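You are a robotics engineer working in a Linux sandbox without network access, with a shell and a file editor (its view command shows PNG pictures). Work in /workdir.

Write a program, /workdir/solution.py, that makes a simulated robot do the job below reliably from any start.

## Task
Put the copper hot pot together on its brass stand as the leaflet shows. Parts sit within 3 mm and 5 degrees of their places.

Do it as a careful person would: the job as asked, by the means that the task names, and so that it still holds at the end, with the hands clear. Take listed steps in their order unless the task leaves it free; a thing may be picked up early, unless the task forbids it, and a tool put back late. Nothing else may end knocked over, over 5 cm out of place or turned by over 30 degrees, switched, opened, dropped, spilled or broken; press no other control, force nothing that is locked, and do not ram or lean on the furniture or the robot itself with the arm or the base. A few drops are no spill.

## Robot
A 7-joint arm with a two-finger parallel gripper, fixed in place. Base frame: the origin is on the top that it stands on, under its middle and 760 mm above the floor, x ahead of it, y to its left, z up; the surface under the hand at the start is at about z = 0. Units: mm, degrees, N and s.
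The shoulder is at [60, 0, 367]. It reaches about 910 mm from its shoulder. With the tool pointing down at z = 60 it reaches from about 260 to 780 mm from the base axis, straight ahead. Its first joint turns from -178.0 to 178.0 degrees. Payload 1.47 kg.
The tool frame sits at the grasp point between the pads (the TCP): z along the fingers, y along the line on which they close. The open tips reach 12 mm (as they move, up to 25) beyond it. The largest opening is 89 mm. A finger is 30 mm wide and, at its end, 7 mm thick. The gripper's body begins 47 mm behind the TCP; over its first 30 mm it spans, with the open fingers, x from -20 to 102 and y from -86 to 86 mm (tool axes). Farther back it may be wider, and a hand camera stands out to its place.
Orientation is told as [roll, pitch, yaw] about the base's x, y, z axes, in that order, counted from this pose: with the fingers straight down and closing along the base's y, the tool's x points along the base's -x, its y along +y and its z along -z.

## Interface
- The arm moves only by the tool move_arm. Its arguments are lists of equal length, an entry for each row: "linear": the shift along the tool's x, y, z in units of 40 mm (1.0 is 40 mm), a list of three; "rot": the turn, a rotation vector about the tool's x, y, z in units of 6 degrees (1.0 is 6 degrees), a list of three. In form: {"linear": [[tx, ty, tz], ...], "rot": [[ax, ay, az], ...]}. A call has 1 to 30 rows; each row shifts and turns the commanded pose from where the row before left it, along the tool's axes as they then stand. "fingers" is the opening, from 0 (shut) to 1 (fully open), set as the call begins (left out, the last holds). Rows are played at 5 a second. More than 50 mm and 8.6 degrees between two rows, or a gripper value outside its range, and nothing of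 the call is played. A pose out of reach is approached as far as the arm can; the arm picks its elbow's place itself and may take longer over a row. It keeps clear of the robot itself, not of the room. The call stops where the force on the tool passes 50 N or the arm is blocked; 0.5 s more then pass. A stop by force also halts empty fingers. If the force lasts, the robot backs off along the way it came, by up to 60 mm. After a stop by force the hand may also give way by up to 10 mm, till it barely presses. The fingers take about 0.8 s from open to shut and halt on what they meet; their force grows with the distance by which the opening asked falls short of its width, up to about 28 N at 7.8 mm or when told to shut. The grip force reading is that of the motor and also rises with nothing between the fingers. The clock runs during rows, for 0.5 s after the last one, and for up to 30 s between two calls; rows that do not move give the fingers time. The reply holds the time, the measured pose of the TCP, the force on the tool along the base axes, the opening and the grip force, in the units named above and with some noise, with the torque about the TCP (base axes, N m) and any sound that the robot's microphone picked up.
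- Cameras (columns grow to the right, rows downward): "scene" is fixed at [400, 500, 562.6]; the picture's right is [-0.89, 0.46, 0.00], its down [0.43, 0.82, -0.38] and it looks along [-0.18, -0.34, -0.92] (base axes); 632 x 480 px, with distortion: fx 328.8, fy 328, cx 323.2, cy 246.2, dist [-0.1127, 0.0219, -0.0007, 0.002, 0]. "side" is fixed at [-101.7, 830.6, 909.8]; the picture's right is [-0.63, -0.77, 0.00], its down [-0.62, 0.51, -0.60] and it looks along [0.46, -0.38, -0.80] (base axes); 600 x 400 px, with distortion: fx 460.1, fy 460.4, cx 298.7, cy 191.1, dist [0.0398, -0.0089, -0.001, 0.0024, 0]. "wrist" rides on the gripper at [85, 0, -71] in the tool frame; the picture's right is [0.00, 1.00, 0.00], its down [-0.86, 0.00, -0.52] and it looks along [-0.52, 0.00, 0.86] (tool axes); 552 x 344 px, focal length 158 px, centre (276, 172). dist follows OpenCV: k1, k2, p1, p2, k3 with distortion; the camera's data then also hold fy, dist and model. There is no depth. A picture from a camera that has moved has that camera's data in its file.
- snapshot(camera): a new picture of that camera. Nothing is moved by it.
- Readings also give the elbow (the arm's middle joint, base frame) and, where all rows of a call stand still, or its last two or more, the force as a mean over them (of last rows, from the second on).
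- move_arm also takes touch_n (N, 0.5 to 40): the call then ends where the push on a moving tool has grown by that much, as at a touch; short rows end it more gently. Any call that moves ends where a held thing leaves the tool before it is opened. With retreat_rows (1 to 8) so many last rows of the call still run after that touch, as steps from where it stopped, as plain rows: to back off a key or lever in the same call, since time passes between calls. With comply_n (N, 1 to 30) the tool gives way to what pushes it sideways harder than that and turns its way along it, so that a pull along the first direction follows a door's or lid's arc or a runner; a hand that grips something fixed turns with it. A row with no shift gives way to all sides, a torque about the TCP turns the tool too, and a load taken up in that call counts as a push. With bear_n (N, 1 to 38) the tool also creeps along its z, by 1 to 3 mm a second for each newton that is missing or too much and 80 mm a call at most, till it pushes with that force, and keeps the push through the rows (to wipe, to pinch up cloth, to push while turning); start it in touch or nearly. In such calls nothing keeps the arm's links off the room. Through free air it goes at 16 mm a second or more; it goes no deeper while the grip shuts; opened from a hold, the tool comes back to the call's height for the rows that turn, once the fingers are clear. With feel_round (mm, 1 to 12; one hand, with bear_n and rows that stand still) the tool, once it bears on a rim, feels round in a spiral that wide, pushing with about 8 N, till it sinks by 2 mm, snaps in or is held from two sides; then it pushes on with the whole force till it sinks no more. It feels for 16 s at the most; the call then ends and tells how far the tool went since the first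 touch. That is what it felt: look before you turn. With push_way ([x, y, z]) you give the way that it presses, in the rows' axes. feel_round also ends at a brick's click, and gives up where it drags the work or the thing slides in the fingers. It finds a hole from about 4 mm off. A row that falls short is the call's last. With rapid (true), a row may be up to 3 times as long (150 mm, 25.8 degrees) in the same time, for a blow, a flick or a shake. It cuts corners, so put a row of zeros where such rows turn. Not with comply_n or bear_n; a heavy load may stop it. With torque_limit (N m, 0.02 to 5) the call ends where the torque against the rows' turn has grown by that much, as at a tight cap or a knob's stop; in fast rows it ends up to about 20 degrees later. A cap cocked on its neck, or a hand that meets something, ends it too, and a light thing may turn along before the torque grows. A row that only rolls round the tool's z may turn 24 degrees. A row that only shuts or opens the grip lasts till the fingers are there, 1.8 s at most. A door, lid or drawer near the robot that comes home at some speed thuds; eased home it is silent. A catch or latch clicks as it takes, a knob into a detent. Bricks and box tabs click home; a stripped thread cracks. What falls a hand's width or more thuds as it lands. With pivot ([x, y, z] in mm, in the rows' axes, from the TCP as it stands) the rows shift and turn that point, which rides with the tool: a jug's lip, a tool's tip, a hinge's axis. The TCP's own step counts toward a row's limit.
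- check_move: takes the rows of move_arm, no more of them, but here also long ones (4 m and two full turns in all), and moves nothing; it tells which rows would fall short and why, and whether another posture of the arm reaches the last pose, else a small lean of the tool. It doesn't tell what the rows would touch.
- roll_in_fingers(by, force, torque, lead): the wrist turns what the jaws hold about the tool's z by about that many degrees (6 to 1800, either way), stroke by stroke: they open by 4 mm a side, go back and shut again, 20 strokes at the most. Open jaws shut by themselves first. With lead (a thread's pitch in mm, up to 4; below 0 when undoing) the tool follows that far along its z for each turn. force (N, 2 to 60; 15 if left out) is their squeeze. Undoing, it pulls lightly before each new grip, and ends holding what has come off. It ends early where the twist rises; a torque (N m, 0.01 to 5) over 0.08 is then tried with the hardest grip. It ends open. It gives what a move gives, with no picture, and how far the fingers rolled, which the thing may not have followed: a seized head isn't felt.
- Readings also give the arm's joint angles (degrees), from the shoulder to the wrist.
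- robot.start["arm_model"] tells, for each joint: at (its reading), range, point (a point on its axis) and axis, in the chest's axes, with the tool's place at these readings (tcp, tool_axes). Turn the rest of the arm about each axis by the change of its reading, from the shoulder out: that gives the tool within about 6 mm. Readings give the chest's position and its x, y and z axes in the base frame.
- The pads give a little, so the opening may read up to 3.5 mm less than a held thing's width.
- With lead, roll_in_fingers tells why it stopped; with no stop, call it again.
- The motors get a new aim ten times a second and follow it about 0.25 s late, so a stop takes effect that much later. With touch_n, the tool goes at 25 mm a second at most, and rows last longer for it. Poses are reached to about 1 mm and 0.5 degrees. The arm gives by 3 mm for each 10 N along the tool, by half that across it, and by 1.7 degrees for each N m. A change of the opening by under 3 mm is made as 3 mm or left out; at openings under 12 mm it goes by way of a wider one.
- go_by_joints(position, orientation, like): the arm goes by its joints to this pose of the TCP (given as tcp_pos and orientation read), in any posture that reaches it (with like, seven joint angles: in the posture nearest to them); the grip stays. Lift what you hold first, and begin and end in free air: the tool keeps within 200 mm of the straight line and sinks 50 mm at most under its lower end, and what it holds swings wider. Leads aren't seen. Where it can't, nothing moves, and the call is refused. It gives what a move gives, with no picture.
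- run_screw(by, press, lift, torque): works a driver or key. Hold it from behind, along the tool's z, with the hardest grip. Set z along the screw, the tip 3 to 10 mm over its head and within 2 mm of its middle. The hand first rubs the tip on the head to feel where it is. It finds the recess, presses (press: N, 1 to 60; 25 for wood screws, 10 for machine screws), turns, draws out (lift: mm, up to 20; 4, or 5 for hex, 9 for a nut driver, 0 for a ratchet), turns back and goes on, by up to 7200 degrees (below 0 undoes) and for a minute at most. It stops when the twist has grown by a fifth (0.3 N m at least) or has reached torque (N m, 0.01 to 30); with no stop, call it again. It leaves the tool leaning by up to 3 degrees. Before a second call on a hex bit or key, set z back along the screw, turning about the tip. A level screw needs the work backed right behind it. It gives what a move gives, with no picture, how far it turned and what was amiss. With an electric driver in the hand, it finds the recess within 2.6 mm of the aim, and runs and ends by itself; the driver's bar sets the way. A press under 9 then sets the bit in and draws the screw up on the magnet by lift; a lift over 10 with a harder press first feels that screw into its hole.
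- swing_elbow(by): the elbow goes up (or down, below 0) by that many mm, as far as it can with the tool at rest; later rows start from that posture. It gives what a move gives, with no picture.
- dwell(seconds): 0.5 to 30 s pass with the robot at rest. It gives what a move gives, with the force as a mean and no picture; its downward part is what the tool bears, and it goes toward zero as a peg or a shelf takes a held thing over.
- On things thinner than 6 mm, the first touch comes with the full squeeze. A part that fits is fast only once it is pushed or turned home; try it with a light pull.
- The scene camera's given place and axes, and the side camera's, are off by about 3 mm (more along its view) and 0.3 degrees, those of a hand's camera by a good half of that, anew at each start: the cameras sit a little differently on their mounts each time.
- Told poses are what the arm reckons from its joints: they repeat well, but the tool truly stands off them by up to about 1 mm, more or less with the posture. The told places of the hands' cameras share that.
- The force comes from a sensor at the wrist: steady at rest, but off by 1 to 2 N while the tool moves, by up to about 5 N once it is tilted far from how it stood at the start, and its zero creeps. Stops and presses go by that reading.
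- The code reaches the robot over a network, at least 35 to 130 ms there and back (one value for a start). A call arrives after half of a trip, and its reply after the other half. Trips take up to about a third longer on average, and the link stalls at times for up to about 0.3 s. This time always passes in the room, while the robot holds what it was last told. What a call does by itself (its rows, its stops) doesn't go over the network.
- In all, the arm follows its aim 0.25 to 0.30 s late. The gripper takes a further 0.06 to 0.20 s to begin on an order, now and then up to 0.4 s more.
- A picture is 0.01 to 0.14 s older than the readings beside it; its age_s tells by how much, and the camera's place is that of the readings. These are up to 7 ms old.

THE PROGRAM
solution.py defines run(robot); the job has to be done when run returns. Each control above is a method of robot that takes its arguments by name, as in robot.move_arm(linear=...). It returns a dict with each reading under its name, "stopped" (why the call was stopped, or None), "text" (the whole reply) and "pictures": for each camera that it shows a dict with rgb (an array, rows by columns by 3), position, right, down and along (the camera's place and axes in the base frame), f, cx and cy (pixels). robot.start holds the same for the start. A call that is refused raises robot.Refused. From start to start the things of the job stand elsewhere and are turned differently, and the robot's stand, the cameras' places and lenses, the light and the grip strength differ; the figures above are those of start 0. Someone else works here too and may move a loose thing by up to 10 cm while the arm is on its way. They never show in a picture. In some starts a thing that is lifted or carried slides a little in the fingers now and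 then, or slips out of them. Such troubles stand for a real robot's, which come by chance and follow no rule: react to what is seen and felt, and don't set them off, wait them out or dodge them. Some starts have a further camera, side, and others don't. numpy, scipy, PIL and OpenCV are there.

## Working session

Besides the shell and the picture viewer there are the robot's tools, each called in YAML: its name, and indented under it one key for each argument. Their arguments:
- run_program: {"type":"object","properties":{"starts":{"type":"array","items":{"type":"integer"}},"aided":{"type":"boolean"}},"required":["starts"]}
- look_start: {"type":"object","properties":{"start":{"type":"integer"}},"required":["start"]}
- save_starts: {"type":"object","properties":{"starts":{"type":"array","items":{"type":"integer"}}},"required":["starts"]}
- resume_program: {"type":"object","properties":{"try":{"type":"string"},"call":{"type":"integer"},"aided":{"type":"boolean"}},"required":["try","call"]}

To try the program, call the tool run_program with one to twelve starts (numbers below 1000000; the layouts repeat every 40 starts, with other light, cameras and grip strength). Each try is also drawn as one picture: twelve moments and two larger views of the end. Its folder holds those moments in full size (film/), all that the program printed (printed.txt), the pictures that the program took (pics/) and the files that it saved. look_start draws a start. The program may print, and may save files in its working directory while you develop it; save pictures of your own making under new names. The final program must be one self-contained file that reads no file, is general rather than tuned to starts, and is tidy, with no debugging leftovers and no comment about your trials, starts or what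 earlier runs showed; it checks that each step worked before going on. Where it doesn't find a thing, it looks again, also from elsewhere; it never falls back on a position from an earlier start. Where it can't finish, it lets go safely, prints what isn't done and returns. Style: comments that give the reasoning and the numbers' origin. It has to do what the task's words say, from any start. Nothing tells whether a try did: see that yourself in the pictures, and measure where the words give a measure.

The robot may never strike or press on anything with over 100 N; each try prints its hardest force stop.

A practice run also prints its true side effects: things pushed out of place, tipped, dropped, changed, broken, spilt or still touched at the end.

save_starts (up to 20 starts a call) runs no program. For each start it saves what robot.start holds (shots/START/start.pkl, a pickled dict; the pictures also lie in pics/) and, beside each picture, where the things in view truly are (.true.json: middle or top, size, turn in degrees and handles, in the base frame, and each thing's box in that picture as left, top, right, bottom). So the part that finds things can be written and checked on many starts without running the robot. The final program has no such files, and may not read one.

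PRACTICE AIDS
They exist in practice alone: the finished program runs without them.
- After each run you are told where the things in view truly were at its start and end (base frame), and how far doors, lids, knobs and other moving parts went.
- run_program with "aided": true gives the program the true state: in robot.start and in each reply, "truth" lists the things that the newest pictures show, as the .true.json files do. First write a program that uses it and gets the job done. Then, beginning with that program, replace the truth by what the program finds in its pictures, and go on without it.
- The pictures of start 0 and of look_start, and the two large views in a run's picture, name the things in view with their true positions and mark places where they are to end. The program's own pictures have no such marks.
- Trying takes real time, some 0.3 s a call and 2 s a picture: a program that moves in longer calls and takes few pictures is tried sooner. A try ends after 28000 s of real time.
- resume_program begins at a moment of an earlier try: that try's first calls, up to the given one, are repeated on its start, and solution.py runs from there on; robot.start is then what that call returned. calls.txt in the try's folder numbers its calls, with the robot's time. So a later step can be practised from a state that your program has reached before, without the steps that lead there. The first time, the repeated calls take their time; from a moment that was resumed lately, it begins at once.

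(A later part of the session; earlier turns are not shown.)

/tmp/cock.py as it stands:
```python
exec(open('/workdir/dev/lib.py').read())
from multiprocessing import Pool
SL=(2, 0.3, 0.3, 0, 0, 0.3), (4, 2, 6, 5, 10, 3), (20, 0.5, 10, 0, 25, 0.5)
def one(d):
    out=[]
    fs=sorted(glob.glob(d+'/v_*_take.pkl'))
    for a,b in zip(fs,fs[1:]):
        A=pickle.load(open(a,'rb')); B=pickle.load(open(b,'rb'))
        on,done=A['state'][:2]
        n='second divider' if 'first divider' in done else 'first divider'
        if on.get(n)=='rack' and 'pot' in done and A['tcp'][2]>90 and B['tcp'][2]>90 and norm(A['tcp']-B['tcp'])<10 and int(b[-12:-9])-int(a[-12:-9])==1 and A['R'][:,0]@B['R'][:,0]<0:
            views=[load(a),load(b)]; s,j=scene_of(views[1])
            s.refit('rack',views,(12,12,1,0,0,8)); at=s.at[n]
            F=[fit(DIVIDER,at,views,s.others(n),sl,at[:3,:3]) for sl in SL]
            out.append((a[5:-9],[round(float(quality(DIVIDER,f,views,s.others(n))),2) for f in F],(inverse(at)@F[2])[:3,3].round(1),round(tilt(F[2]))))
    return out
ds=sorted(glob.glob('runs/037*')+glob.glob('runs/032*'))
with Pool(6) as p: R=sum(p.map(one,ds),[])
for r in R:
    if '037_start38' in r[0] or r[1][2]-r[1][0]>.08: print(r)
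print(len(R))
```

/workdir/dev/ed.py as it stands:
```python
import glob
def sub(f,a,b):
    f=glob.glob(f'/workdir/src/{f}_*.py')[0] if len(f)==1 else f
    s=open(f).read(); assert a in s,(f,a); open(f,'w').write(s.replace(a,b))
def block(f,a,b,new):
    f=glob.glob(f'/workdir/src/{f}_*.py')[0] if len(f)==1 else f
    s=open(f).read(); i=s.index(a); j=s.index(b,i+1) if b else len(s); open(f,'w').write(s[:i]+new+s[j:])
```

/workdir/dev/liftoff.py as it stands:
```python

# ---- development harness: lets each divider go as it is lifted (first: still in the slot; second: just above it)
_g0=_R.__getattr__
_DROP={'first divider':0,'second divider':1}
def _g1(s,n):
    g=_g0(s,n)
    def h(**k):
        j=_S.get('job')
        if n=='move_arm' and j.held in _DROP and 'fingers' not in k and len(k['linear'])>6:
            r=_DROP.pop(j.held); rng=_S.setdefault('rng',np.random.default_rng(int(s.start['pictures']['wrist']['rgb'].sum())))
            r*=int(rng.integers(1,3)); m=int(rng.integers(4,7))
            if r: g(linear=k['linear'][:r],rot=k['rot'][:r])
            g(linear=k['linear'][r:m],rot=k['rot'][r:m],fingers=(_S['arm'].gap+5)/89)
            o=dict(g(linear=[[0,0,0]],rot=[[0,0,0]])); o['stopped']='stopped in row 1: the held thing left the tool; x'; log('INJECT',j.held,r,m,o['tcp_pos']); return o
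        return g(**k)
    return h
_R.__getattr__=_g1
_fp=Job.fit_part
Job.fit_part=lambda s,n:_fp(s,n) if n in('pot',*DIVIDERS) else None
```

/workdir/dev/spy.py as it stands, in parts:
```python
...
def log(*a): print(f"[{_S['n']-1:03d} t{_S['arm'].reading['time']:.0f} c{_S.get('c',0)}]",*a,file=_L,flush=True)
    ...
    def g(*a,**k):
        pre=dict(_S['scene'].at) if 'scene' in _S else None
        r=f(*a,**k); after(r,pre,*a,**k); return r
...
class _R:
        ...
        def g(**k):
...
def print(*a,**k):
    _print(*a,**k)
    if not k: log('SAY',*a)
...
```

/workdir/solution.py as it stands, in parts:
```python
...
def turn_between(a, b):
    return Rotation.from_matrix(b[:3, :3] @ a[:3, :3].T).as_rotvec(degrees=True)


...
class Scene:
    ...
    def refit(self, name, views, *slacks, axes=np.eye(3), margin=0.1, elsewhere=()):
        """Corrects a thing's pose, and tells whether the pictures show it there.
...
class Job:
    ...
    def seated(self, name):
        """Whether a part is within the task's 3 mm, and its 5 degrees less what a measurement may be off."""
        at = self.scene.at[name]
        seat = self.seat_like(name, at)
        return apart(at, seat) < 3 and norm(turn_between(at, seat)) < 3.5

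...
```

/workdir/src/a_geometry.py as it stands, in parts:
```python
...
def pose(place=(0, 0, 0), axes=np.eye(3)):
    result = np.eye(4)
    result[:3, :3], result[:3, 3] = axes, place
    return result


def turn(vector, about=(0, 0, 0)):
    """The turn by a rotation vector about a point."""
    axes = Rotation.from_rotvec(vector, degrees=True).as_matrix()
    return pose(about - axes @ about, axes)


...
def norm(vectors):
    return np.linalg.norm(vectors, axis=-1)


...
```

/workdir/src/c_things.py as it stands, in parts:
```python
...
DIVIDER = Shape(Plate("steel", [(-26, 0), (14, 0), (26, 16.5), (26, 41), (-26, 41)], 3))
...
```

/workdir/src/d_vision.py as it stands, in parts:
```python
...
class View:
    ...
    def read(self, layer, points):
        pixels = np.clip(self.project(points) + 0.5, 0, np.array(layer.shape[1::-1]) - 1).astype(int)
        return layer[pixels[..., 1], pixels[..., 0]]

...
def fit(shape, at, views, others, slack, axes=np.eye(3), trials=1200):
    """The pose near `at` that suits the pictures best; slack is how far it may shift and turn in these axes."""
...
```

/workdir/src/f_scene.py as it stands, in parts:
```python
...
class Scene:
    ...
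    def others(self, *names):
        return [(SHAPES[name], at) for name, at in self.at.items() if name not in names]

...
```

```bash
cd /workdir && python3 - <<'E'
s=open('/tmp/cock.py').read()
s=s.replace("(20, 0.5, 10, 0, 25, 0.5)","(25, 0.5, 12, 0, 35, 0.5)")
s=s.replace("            out.append(","            F+=[fit(DIVIDER,at@pose((x,0,7))@turn(-20*np.sign(x)*Y,DIVIDER.middle),views,s.others(n),SL[1],at[:3,:3]) for x in (-22,-15,-8,8,15,22)]\n            out.append(")
s=s.replace("r[1][2]-r[1][0]>.08","max(r[1][2:])-r[1][0]>.05")
open('/tmp/cock.py','w').write(s)
E
timeout 570 python3 /tmp/cock.py
```

```text
('037_start27/v_038', [0.55, 0.54, 0.54, 0.36, 0.61, 0.61, 0.52, 0.51, 0.26], array([4.5, 0.9, 1.1]), 0)
('037_start38/v_016', [0.5, 0.53, 0.5, 0.16, 0.35, 0.54, 0.5, 0.33, 0.21], array([-0.5,  0. , -0.8]), 1)
('037_start38/v_026', [0.14, 0.24, 0.36, 0.16, 0.37, 0.37, 0.51, 0.51, 0.51], array([-11.6,   0.2,   7.8]), 5)
('037_start38/v_034', [0.11, 0.14, 0.55, 0.13, 0.35, 0.35, 0.54, 0.56, 0.55], array([21.1,  0.5,  9.1]), 22)
('037_start38/v_042', [0.14, 0.23, 0.54, 0.17, 0.36, 0.37, 0.54, 0.54, 0.53], array([20.6, -0.4,  8.7]), 22)
('037_start38/v_050', [0.13, 0.22, 0.54, 0.16, 0.37, 0.37, 0.54, 0.54, 0.54], array([20.9, -0.1,  8.9]), 22)
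('037_start38/v_058', [0.15, 0.18, 0.54, 0.15, 0.38, 0.38, 0.54, 0.54, 0.54], array([20.7, -0.2,  8.6]), 22)
('037_start38/v_066', [0.15, 0.22, 0.36, 0.13, 0.35, 0.35, 0.56, 0.57, 0.56], array([-11.8,   0.2,   6.7]), 5)
('037_start38/v_074', [0.16, 0.22, 0.54, 0.13, 0.35, 0.37, 0.54, 0.55, 0.55], array([20.1, -0.4,  8.6]), 22)
('037_start38/v_082', [0.13, 0.17, 0.55, 0.14, 0.36, 0.36, 0.55, 0.55, 0.55], array([20.3,  0.1,  8.7]), 22)
('037_start38/v_090', [0.13, 0.21, 0.37, 0.16, 0.37, 0.37, 0.53, 0.53, 0.54], array([-11.8,   0.1,   6.5]), 5)
('037_start38/v_098', [0.16, 0.32, 0.53, 0.14, 0.35, 0.36, 0.53, 0.53, 0.53], array([20.2,  0.2,  8.5]), 22)
('037_start38/v_105', [0.14, 0.24, 0.48, 0.13, 0.33, 0.33, 0.48, 0.48, 0.47], array([19.3, -0.4,  8.5]), 21)
('037_start38/v_107', [0.33, 0.54, 0.54, 0.34, 0.35, 0.37, 0.53, 0.53, 0.17], array([ 9. , -0.3,  0.5]), 21)
('037_start38/v_108', [0.56, 0.57, 0.57, 0.34, 0.29, 0.22, 0.56, 0.33, 0.25], array([0.2, 0.1, 0.1]), 21)
('037_start38/v_109', [0.54, 0.55, 0.55, 0.33, 0.33, 0.22, 0.55, 0.32, 0.17], array([-0. ,  0.1, -0. ]), 20)
('037_start38/v_120', [0.57, 0.56, 0.57, 0.13, 0.21, 0.5, 0.56, 0.44, 0.4], array([ 0.4, -0. , -0.9]), 0)
57
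```

```bash
cd /workdir && python3 - <<'E'
exec(open('dev/ed.py').read())
block('h','            seen = (scene.refit("rack", views, (12, 12, 1, 0, 0, 8))','        else:\n            seen = scene.refit(name, views, (12, 12, 1','''            # One that has dropped back may be cocked, with an end on the rack's top, 12 mm over the slot's floor.
            cocked = [planned @ pose((15 * end, 0, 7)) @ turn(-20 * end * Y, DIVIDER.middle) for end in (1, -1)]
            seen = (scene.refit("rack", views, (12, 12, 1, 0, 0, 8))
                    and scene.refit(name, views, (2, 0.3, 0.3, 0, 0, 0.3), (4, 2, 6, 5, 10, 3), axes=planned[:3, :3],
                                    margin=0.07, elsewhere=cocked))
''')
E
sed -n '/def take(self/,/def see_offset/p' src/h_job.py; sed -i "s/_DROP={'first divider':0,'second divider':1}/_DROP={'first divider':0,'second divider':0}/" dev/liftoff.py; cat src/*.py dev/spy.py dev/liftoff.py > solution.py; python3 -m py_compile solution.py
```

```text
    def take(self, name, move):
        """Grips a part. Tells False, and leaves it, if it has moved since the grip was chosen."""
        arm, scene, planned = self.arm, self.scene, self.scene.at[name]
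        arm.fingers(move.width + SPARE)
        lying = tilt(planned) > FALLEN
        views = self.views_from(self.over(scene.middle(name), 90) if lying else raised(planned @ move.hold, 65))
        scene.refresh(views[-1])
        if apart(scene.at[name], planned) > SPARE / 2:
            return False
        if name in scene.on:  # the rack's edges are plainer than a divider's, which can only shift along its slot
            # One that has dropped back may be cocked, with an end on the rack's top, 12 mm over the slot's floor.
            cocked = [planned @ pose((15 * end, 0, 7)) @ turn(-20 * end * Y, DIVIDER.middle) for end in (1, -1)]
            seen = (scene.refit("rack", views, (12, 12, 1, 0, 0, 8))
                    and scene.refit(name, views, (2, 0.3, 0.3, 0, 0, 0.3), (4, 2, 6, 5, 10, 3), axes=planned[:3, :3],
                                    margin=0.07, elsewhere=cocked))
        else:
            seen = scene.refit(name, views, (12, 12, 1, 0, 0, 8), (12, 12, 6, 12, 12, 12))
        if not seen:
            raise Setback(f"the {name} isn't where it was")
        if apart(scene.at[name], planned) > SPARE / 2 or norm(turn_between(scene.at[name], planned)) > 8:
            return False
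        self.travel(raised(scene.at[name] @ move.hold, 50))
        for height in 8, 0:  # the last short move corrects the longer one's error
            self.creep(raised(scene.at[name] @ move.hold, height))
        if lying and name in DIVIDERS:  # it is only 3 mm thick, so the table is felt; the tips sink 2 mm as they shut
            self.go(raised(arm.tool, -8), step=0.6, touch_n=3)
            self.go(raised(arm.tool, 2))
        if not lying and scene.missing(name, scene.look()):
            raise Setback(f"the {name} isn't between the fingers")
        arm.fingers(0)
        if abs(arm.gap - move.width) > min(3.5, move.width / 2):  # the pads give by up to 3.5 mm
            raise Setback(f"the fingers shut to {arm.gap:.1f} mm on the {name}")
        self.held = name
        scene.on.pop(name, None)
        self.grasp = inverse(arm.tool) @ scene.at[name]
        self.see_offset(scene.look())
        return True

    def see_offset(self, view):
```

run_program:
  starts: [38,7,19,30]
  aided: true

```text
start 38: the program ran to its end; ended at 719 s after 289 calls; force stops 0; side effects: none; picture: runs/038_start38/film.png
truly, at the start (base frame, mm): steel fuel cup middle [351.0, 326.0, 15.0], turned 11.0 degrees; black flame ring middle [533.0, 597.0, 10.0], turned -97.0 degrees; copper chimney pot middle [618.0, 436.0, 56.0], turned -78.0 degrees; steel divider middle [245.0, 681.0, 27.0], turned -14.0 degrees; steel divider middle [233.0, 634.0, 27.0], turned 166.0 degrees; copper ring lid middle [50.0, 474.0, 19.0], turned -148.0 degrees; brass flue middle [215.0, 395.0, 33.0], turned 25.0 degrees; damper cap middle [98.0, 671.0, 15.0], turned -76.0 degrees; leaflet middle [471.0, 133.0, 133.0], turned 172.0 degrees
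truly, at the end (base frame, mm): steel fuel cup middle [351.0, 326.0, 15.0], turned 11.0 degrees; black flame ring middle [533.0, 597.0, 10.0], turned -97.0 degrees; copper chimney pot middle [346.0, 505.0, 106.0], turned -6.0 degrees; steel divider middle [295.0, 510.0, 83.0], turned 175.0 degrees; steel divider middle [395.0, 500.0, 83.0], turned -5.0 degrees; copper ring lid middle [50.0, 474.0, 19.0], turned -148.0 degrees; brass flue middle [215.0, 395.0, 33.0], turned 25.0 degrees; damper cap middle [98.0, 671.0, 15.0], turned -76.0 degrees; brass burner stand middle [346.0, 504.0, 29.0], turned 175.0 degrees; divider rack middle [239.0, 659.0, 9.0], turned 166.0 degrees; leaflet middle [471.0, 133.0, 133.0], turned 172.0 degrees
Setback with the first divider: the held thing left the tool.
Setback with the second divider: the held thing left the tool.
Setback with the second divider: the held thing left the tool.
The hot pot is put together.

start 7: the program ran to its end; ended at 406 s after 178 calls; force stops 0; side effects: none; picture: runs/038_start7/film.png
truly, at the start (base frame, mm): steel fuel cup middle [430.0, 555.0, 15.0], turned -104.0 degrees; black flame ring middle [572.0, 514.0, 10.0], turned -159.0 degrees; copper chimney pot middle [543.0, 339.0, 56.0], turned 174.0 degrees; steel divider middle [228.0, 563.0, 27.0], turned 4.0 degrees; steel divider middle [231.0, 515.0, 27.0], turned -176.0 degrees; copper ring lid middle [83.0, 354.0, 19.0], turned 47.0 degrees; brass flue middle [94.0, 567.0, 33.0], turned -110.0 degrees; damper cap middle [6.0, 552.0, 15.0], turned -153.0 degrees; leaflet middle [492.0, 42.0, 133.0], turned 179.0 degrees; brass burner stand middle [346.0, 404.0, 29.0], turned 175.0 degrees
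truly, at the end (base frame, mm): steel fuel cup middle [430.0, 555.0, 15.0], turned -104.0 degrees; black flame ring middle [572.0, 514.0, 10.0], turned -159.0 degrees; copper chimney pot middle [347.0, 405.0, 106.0], turned 175.0 degrees; steel divider middle [298.0, 409.0, 83.0], turned 176.0 degrees; steel divider middle [397.0, 401.0, 83.0], turned -5.0 degrees; copper ring lid middle [83.0, 354.0, 19.0], turned 47.0 degrees; brass flue middle [94.0, 567.0, 33.0], turned -110.0 degrees; damper cap middle [6.0, 552.0, 15.0], turned -153.0 degrees; brass burner stand middle [346.0, 404.0, 29.0], turned 175.0 degrees; divider rack middle [229.0, 542.0, 9.0], turned -176.0 degrees; leaflet middle [492.0, 42.0, 133.0], turned 179.0 degrees
Setback with the first divider: the held thing left the tool.
Setback with the second divider: the held thing left the tool.
The hot pot is put together.

start 19: the program ran to its end; ended at 451 s after 201 calls; force stops 0; side effects: none; picture: runs/038_start19/film.png
truly, at the start (base frame, mm): steel fuel cup middle [379.0, 651.0, 15.0], turned -82.0 degrees; black flame ring middle [539.0, 639.0, 10.0], turned 12.0 degrees; copper chimney pot middle [559.0, 447.0, 56.0], turned -95.0 degrees; steel divider middle [221.0, 594.0, 27.0], turned -11.0 degrees; steel divider middle [212.0, 547.0, 27.0], turned 169.0 degrees; copper ring lid middle [31.0, 422.0, 19.0], turned 120.0 degrees; brass flue middle [112.0, 685.0, 33.0], turned 36.0 degrees; damper cap middle [37.0, 644.0, 15.0], turned -169.0 degrees
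truly, at the end (base frame, mm): steel fuel cup middle [379.0, 651.0, 15.0], turned -82.0 degrees; black flame ring middle [539.0, 639.0, 10.0], turned 12.0 degrees; copper chimney pot middle [347.0, 505.0, 106.0], turned -6.0 degrees; steel divider middle [298.0, 510.0, 83.0], turned 174.0 degrees; steel divider middle [398.0, 499.0, 83.0], turned -6.0 degrees; copper ring lid middle [31.0, 422.0, 19.0], turned 120.0 degrees; brass flue middle [112.0, 685.0, 33.0], turned 36.0 degrees; damper cap middle [37.0, 644.0, 15.0], turned -169.0 degrees; brass burner stand middle [346.0, 504.0, 29.0], turned 175.0 degrees; divider rack middle [216.0, 573.0, 9.0], turned 168.0 degrees; leaflet middle [516.0, 166.0, 133.0], turned -176.0 degrees
The pot has slid by 1 mm in the fingers.
Setback with the first divider: the held thing left the tool.
Setback with the second divider: the held thing left the tool.
The hot pot is put together.

start 30: the program ran to its end; ended at 529 s after 230 calls; force stops 0; side effects: none; picture: runs/038_start30/film.png
truly, at the start (base frame, mm): steel fuel cup middle [544.0, -542.0, 15.0], turned 109.0 degrees; black flame ring middle [541.0, -671.0, 10.0], turned -100.0 degrees; copper chimney pot middle [386.0, -543.0, 56.0], turned 92.0 degrees; steel divider middle [617.0, -233.0, 27.0], turned -98.0 degrees; steel divider middle [569.0, -226.0, 27.0], turned 82.0 degrees; copper ring lid middle [388.0, -140.0, 19.0], turned 19.0 degrees; brass flue middle [615.0, -120.0, 33.0], turned -175.0 degrees; damper cap middle [596.0, 32.0, 15.0], turned -8.0 degrees; leaflet middle [101.0, -440.0, 133.0], turned 92.0 degrees; brass burner stand middle [454.0, -346.0, 29.0], turned 85.0 degrees
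truly, at the end (base frame, mm): steel fuel cup middle [544.0, -542.0, 15.0], turned 109.0 degrees; black flame ring middle [541.0, -671.0, 10.0], turned -100.0 degrees; copper chimney pot middle [454.0, -347.0, 106.0], turned 82.0 degrees; steel divider middle [461.0, -298.0, 83.0], turned 82.0 degrees; steel divider middle [448.0, -397.0, 83.0], turned -97.0 degrees; copper ring lid middle [388.0, -140.0, 19.0], turned 19.0 degrees; brass flue middle [615.0, -120.0, 33.0], turned -175.0 degrees; damper cap middle [596.0, 32.0, 15.0], turned -8.0 degrees; brass burner stand middle [454.0, -346.0, 29.0], turned 85.0 degrees; divider rack middle [590.0, -229.0, 9.0], turned 83.0 degrees; leaflet middle [101.0, -440.0, 133.0], turned 92.0 degrees
The pot has slid by 6 mm in the fingers.
Setback with the first divider: the held thing left the tool.
Setback with the first divider: the held thing left the tool.
Setback with the second divider: the held thing left the tool.
The hot pot is put together.
```

```bash
cd /workdir && for s in 38 7 19 30; do echo == $s; grep -E "FIND|INJECT|take .*False" runs/038_start$s/log.txt | cut -c1-150; done; grep -E "refit pot|CHECK pot|lower pot|HOVER pot|move pot" runs/038_start30/log.txt | cut -c1-200
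```

```text
== 38
[019 t132 c60] INJECT first divider 0 6 [263.8, 606.6, 110.8]
[023 t174 c79] FIND first divider [223.5 609.7   1.7] yaw 174.5 tilt 90.0 true-bel [-1.3  1.1 -0.3] tilt 90 yaw 174 cpu 53
[029 t272 c101] FIND first divider [201.  572.9   2. ] yaw 173.8 tilt 90.0 true-bel [ 1.3  0.3 -0. ] tilt 90 yaw 174 cpu 1
[036 t350 c130] FIND first divider [140.5 577.8   1.5] yaw 53.9 tilt 90.0 true-bel [ 0.9  0.6 -0.5] tilt 90 yaw 54 cpu 1
[043 t435 c166] FIND first divider [528.8 394.6  -0.7] yaw 45.3 tilt 0.0 true-bel [ 2.2 -0.6 -1.2] tilt 0 yaw 45 cpu 1
[054 t518 c204] INJECT second divider 0 6 [238.5, 644.1, 93.1]
[058 t562 c223] FIND second divider [242.9 680.8   6.3] yaw -13.8 tilt 0.0 true-bel [ 1.  -0.5 -0.2] tilt 0 yaw -14 cpu 1
[068 t637 c258] FIND second divider [242.9 681.1   6.1] yaw -13.9 tilt 0.0 true-bel [ 1.1 -0.2 -0.4] tilt 0 yaw -14 cpu 1
== 7
[019 t144 c63] INJECT first divider 0 4 [249.3, 503.7, 92.7]
[023 t188 c84] FIND first divider [230.8 516.2   6.4] yaw -176.0 tilt 0.0 true-bel [-0.2 -0.2 -0.1] tilt 0 yaw -176 cpu 1
[036 t283 c128] INJECT second divider 0 5 [227.5, 535.6, 93.0]
[040 t325 c147] FIND second divider [227.5 565.2   6.7] yaw 4.0 tilt 0.0 true-bel [-0.5  1.2  0.2] tilt 0 yaw 4 cpu 1
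== 19
[020 t142 c61] INJECT first divider 0 4 [225.6, 544.3, 132.9]
[024 t180 c80] FIND first divider [211.6 547.8   6.7] yaw 168.8 tilt 0.0 true-bel [-0.5 -0.7  0.2] tilt 0 yaw 169 cpu 1
[037 t278 c125] INJECT second divider 0 6 [234.6, 580.5, 105.6]
[041 t323 c145] FIND second divider [221.  596.2   7. ] yaw -11.4 tilt 0.0 true-bel [-0.1  0.2  0.5] tilt 0 yaw -12 cpu 1
== 30
[019 t147 c62] INJECT first divider 0 4 [554.7, -246.6, 93.1]
[023 t192 c82] FIND first divider [ 568.7 -226.6    6.3] yaw 82.3 tilt 0.0 true-bel [ -6.9  -2.8 -12.2] tilt 0 yaw 75 cpu 1
[027 t212 c91] take first divider False q 0.51 gap 18.6 [0.3, -0.1, -0.5]
[035 t278 c125] FIND first divider [ 568.4 -226.7    6.5] yaw 82.4 tilt 0.0 true-bel [-2.3 -0.1 -3. ] tilt 21 yaw 81 cpu 1
[039 t298 c134] take first divider False q 0.54 gap 18.6 [-0.4, -0.1, 0.1]
[050 t395 c177] INJECT second divider 0 6 [581.1, -232.9, 93.3]
[054 t440 c196] FIND second divider [ 615.6 -233.2    6.7] yaw -97.4 tilt 0.0 true-bel [-1.1  0.8  0.2] tilt 0 yaw -97 cpu 1
[008 t70 c25] move pot 0.0 45.6 ('lean 0', [-16.0, 9.0], '[ 454.2 -346.2   50. ] yaw -95.1 tilt 0.0')
[010 t83 c31] refit pot True [0.83, 0.83] [ 2.2 -2.3  0.1] [ 0.   0.  -0.5]
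[013 t102 c39] refit pot True [0.53, 0.77, 0.79, 0.33, 0.41, 0.76, 0.24] [-0.1  0.6 -5.7] [ 0.  -0.   2.4]
[013 t102 c39] HOVER pot true-bel [-0.1 -0.1 -0.1] tilt 1 yaw 85
[013 t108 c41] lower pot 0.6 [-0.5, 0.1, -4.5] True gap 44.1 off [-0.  0.]
[015 t120 c47] refit pot True [0.82, 0.82] [ 0.3 -0.7 -0. ] [ 0.  0. -3.]
[015 t120 c47] CHECK pot True [ 0.3 -0.7 -0. ] [ 0.  0. -3.] true-bel [-1.   0.1 -0. ] tilt 0 yaw 82 -98.1
[025 t200 c86] refit pot True [0.8] [-0.2  0.1  0.1] [0.  0.  0.6]
[037 t286 c129] refit pot True [0.8] [-0.1 -0.1 -0.1] [ 0.   0.  -0.1]
[046 t368 c162] refit pot True [0.84] [-0.2  0.   0. ] [0.  0.  0.1]
[056 t450 c200] refit pot True [0.79] [ 0.2 -0.3 -0.1] [ 0.   0.  -0.5]
[063 t524 c228] refit pot True [0.82] [ 0.1 -0.3  0.4] [0.  0.  0.2]
```

```bash
cd /workdir && python3 - <<'E'
import re,glob,collections,numpy as np
D=collections.defaultdict(list)
for f in glob.glob('runs/02[5-9]*/log.txt')+glob.glob('runs/03*/log.txt'):
    for l in open(f):
        m=re.search(r'CHECK (.*?) (True|False) \[(.*?)\] \[(.*?)\]',l)
        if m: D[m[1]].append((round(np.linalg.norm(np.float64(m[4].split())),1),round(np.linalg.norm(np.float64(m[3].split())),1)))
for k,v in D.items(): print(k,len(v),'angle',[float(x) for x in sorted(a for a,b in v)[-7:]],'dist',[float(x) for x in sorted(b for a,b in v)[-5:]])
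E
```

```text
cup 51 angle [0.0, 0.0, 0.0, 0.0, 0.0, 0.0, 0.0] dist [1.0, 1.0, 1.1, 1.1, 1.2]
ring 48 angle [0.0, 0.0, 0.0, 0.0, 0.0, 0.0, 0.0] dist [1.0, 1.1, 1.2, 1.3, 1.3]
pot 70 angle [1.4, 1.7, 1.7, 1.8, 1.9, 1.9, 3.0] dist [1.2, 1.2, 1.3, 1.5, 1.5]
first divider 62 angle [0.4, 0.4, 0.4, 0.5, 0.5, 0.6, 0.7] dist [0.8, 0.9, 0.9, 1.0, 6.0]
second divider 62 angle [0.4, 0.4, 0.4, 0.4, 0.5, 0.6, 1.1] dist [0.8, 0.8, 0.9, 1.0, 1.1]
lid 51 angle [1.2, 1.2, 1.2, 1.3, 1.6, 1.7, 3.4] dist [1.6, 1.6, 1.6, 1.7, 1.7]
flue 53 angle [0.0, 0.0, 0.0, 0.0, 0.0, 0.0, 0.0] dist [1.1, 1.1, 1.3, 1.3, 1.5]
cap 50 angle [0.0, 0.0, 0.0, 0.0, 0.0, 0.0, 0.0] dist [1.3, 1.4, 1.5, 1.5, 1.6]
```

```bash
cd /workdir && python3 - <<'E'
exec(open('dev/ed.py').read())
sub('h','''"""Whether a part is within the task's 3 mm, and its 5 degrees less what a measurement may be off."""''','''"""Whether a part is within the task's 3 mm, and half its 5 degrees, as the pot's and lid's errors add up."""''')
sub('h','norm(turn_between(at, seat)) < 3.5','norm(turn_between(at, seat)) < 2.5')
E
cat > dev/reseat.py <<'E'

_ins=Job.insert; _OFF=['pot','lid']
def _ins2(s,goal):
    n=s.held
    if n not in _OFF: return _ins(s,goal)
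    _OFF.remove(n); f=s.feel_in; s.feel_in=lambda g,*a:f(g@turn(4*Z),*a)
    try: _ins(s,goal)
    finally: del s.feel_in
Job.insert=_ins2
_fp=Job.fit_part
Job.fit_part=lambda s,n:_fp(s,n) if n in('pot','lid') else None
E
cat src/*.py dev/spy.py dev/reseat.py > solution.py; python3 -m py_compile solution.py; awk 'length>120' src/*.py
```

```text
(no output)
```

run_program:
  starts: [2,18,33]
  aided: true

```text
start 2: the program ran to its end; ended at 274 s after 113 calls; force stops 0; side effects: none; picture: runs/039_start2/film.png
truly, at the start (base frame, mm): steel fuel cup middle [439.0, -570.0, 15.0], turned 93.0 degrees; black flame ring middle [399.0, -443.0, 10.0], turned 36.0 degrees; copper chimney pot middle [260.0, -587.0, 56.0], turned 85.0 degrees; steel divider middle [470.0, -177.0, 27.0], turned -109.0 degrees; steel divider middle [424.0, -161.0, 27.0], turned 71.0 degrees; copper ring lid middle [256.0, -89.0, 19.0], turned -97.0 degrees; brass flue middle [436.0, -273.0, 33.0], turned -162.0 degrees; damper cap middle [486.0, -31.0, 15.0], turned 116.0 degrees; divider rack middle [447.0, -169.0, 9.0], turned 71.0 degrees; brass burner stand middle [304.0, -296.0, 29.0], turned 85.0 degrees
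truly, at the end (base frame, mm): steel fuel cup middle [439.0, -570.0, 15.0], turned 93.0 degrees; black flame ring middle [399.0, -443.0, 10.0], turned 36.0 degrees; copper chimney pot middle [305.0, -296.0, 106.0], turned 85.0 degrees; steel divider middle [470.0, -177.0, 27.0], turned -109.0 degrees; steel divider middle [424.0, -161.0, 27.0], turned 71.0 degrees; copper ring lid middle [305.0, -296.0, 123.0], turned -94.0 degrees; brass flue middle [436.0, -273.0, 33.0], turned -162.0 degrees; damper cap middle [486.0, -31.0, 15.0], turned 116.0 degrees; brass burner stand middle [304.0, -296.0, 29.0], turned 85.0 degrees; divider rack middle [447.0, -169.0, 9.0], turned 71.0 degrees; leaflet middle [-71.0, -479.0, 133.0], turned 83.0 degrees
The hot pot is put together.

start 18: the program ran to its end; ended at 277 s after 113 calls; force stops 0; side effects: none; picture: runs/039_start18/film.png
truly, at the start (base frame, mm): steel fuel cup middle [848.0, 58.0, 15.0], turned -18.0 degrees; black flame ring middle [743.0, 198.0, 10.0], turned 159.0 degrees; copper chimney pot middle [736.0, -63.0, 56.0], turned 49.0 degrees; steel divider middle [589.0, 336.0, 27.0], turned -34.0 degrees; steel divider middle [562.0, 296.0, 27.0], turned 146.0 degrees; copper ring lid middle [426.0, 215.0, 19.0], turned 142.0 degrees; brass flue middle [343.0, 427.0, 33.0], turned 118.0 degrees; damper cap middle [440.0, 410.0, 15.0], turned 36.0 degrees; brass burner stand middle [601.0, 112.0, 29.0], turned 130.0 degrees; leaflet middle [379.0, -206.0, 133.0], turned 144.0 degrees; divider rack middle [575.0, 316.0, 9.0], turned 146.0 degrees
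truly, at the end (base frame, mm): steel fuel cup middle [848.0, 58.0, 15.0], turned -18.0 degrees; black flame ring middle [743.0, 198.0, 10.0], turned 159.0 degrees; copper chimney pot middle [600.0, 112.0, 106.0], turned 130.0 degrees; steel divider middle [589.0, 336.0, 27.0], turned -34.0 degrees; steel divider middle [562.0, 296.0, 27.0], turned 146.0 degrees; copper ring lid middle [601.0, 112.0, 123.0], turned 129.0 degrees; brass flue middle [343.0, 427.0, 33.0], turned 118.0 degrees; damper cap middle [440.0, 410.0, 15.0], turned 36.0 degrees; brass burner stand middle [601.0, 112.0, 29.0], turned 130.0 degrees; divider rack middle [575.0, 316.0, 9.0], turned 146.0 degrees; leaflet middle [379.0, -206.0, 133.0], turned 144.0 degrees
The hot pot is put together.

start 33: the program ran to its end; ended at 272 s after 112 calls; force stops 0; side effects: none; picture: runs/039_start33/film.png
truly, at the start (base frame, mm): steel fuel cup middle [654.0, -38.0, 15.0], turned -47.0 degrees; black flame ring middle [716.0, 56.0, 10.0], turned -113.0 degrees; copper chimney pot middle [766.0, -177.0, 56.0], turned -83.0 degrees; steel divider middle [555.0, 271.0, 27.0], turned -52.0 degrees; steel divider middle [517.0, 241.0, 27.0], turned 128.0 degrees; copper ring lid middle [285.0, 215.0, 19.0], turned -164.0 degrees; brass flue middle [446.0, 378.0, 33.0], turned -133.0 degrees; damper cap middle [361.0, 363.0, 15.0], turned -95.0 degrees; brass burner stand middle [530.0, 41.0, 29.0], turned 130.0 degrees; divider rack middle [536.0, 256.0, 9.0], turned 128.0 degrees
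truly, at the end (base frame, mm): steel fuel cup middle [654.0, -38.0, 15.0], turned -47.0 degrees; black flame ring middle [716.0, 56.0, 10.0], turned -113.0 degrees; copper chimney pot middle [531.0, 41.0, 106.0], turned -49.0 degrees; steel divider middle [555.0, 271.0, 27.0], turned -52.0 degrees; steel divider middle [517.0, 241.0, 27.0], turned 128.0 degrees; copper ring lid middle [531.0, 40.0, 123.0], turned 130.0 degrees; brass flue middle [446.0, 378.0, 33.0], turned -133.0 degrees; damper cap middle [361.0, 363.0, 15.0], turned -95.0 degrees; brass burner stand middle [530.0, 41.0, 29.0], turned 130.0 degrees; divider rack middle [536.0, 256.0, 9.0], turned 128.0 degrees; leaflet middle [350.0, -300.0, 133.0], turned 129.0 degrees
The hot pot is put together.
```

```bash
cd /workdir && grep -h -E "CHECK|SAY" runs/039*/log.txt | cut -c1-170
```

```text
[015 t111 c47] CHECK pot False [-1.1 -0.4 -0.1] [0.  0.  3.7] true-bel [ 1.1  2.2 -0.2] tilt 0 yaw 134 133.3
[022 t162 c69] CHECK pot True [-0.9 -0.1  0.1] [ 0.   0.  -0.1] true-bel [0.3 2.2 0.1] tilt 0 yaw 130 129.4
[029 t217 c90] CHECK lid False [ 0.8 -0.6 -0.7] [0. 0. 5.] true-bel [ 0.8  2.2 -0.7] tilt 0 yaw 135 -45.6
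[036 t270 c111] CHECK lid True [ 1.   0.8 -0.8] [ 0.   0.  -0.7] true-bel [ 1.1  2.4 -0.6] tilt 0 yaw 129 -50.7
[036 t270 c111] SAY The hot pot is put together.
[015 t107 c47] CHECK pot False [ 0.1 -0.7 -0.2] [0.  0.  4.3] true-bel [-0.  -1.6 -0.3] tilt 0 yaw 89 -90.9
[022 t157 c68] CHECK pot True [ 0.9  0.1 -0.2] [ 0.   0.  -0.6] true-bel [-0.3 -1.5 -0.3] tilt 0 yaw 85 -95.8
[029 t213 c90] CHECK lid False [ 1.  -0.8 -0.5] [0.  0.  4.5] true-bel [-1.  -0.6 -0.6] tilt 0 yaw -92 88.9
[036 t265 c111] CHECK lid True [ 0.1 -0.5 -0.1] [0. 0. 2.] true-bel [-0.8 -0.9 -0.2] tilt 0 yaw -94 86.5
[036 t265 c111] SAY The hot pot is put together.
[015 t105 c46] CHECK pot False [ 1.2 -0.3  0.6] [0.  0.  3.9] true-bel [-0.7  1.2  0.6] tilt 0 yaw -45 -46.0
[022 t154 c67] CHECK pot True [ 0.6 -0.2  0.3] [0.  0.  0.4] true-bel [-0.7  1.6  0.3] tilt 0 yaw -49 -49.5
[029 t211 c89] CHECK lid False [0.3 1.3 0.3] [0.  0.  4.2] true-bel [-0.5  1.   0.6] tilt 0 yaw 135 -45.4
[036 t264 c110] CHECK lid True [ 0.9 -0.9  0.4] [ 0.   0.  -0.7] true-bel [-0.6  1.6  0.7] tilt 0 yaw 130 -50.5
[036 t264 c110] SAY The hot pot is put together.
```

```bash
cd /workdir && cat src/*.py > solution.py && python3 -m py_compile solution.py && (python3 -m pyflakes solution.py 2>/dev/null; true) && grep -c -E "truth|open\(|pickle" solution.py; md5sum solution.py
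```

```text
0
bc4159f136c9be71be514d00b0d8bd43  solution.py
```

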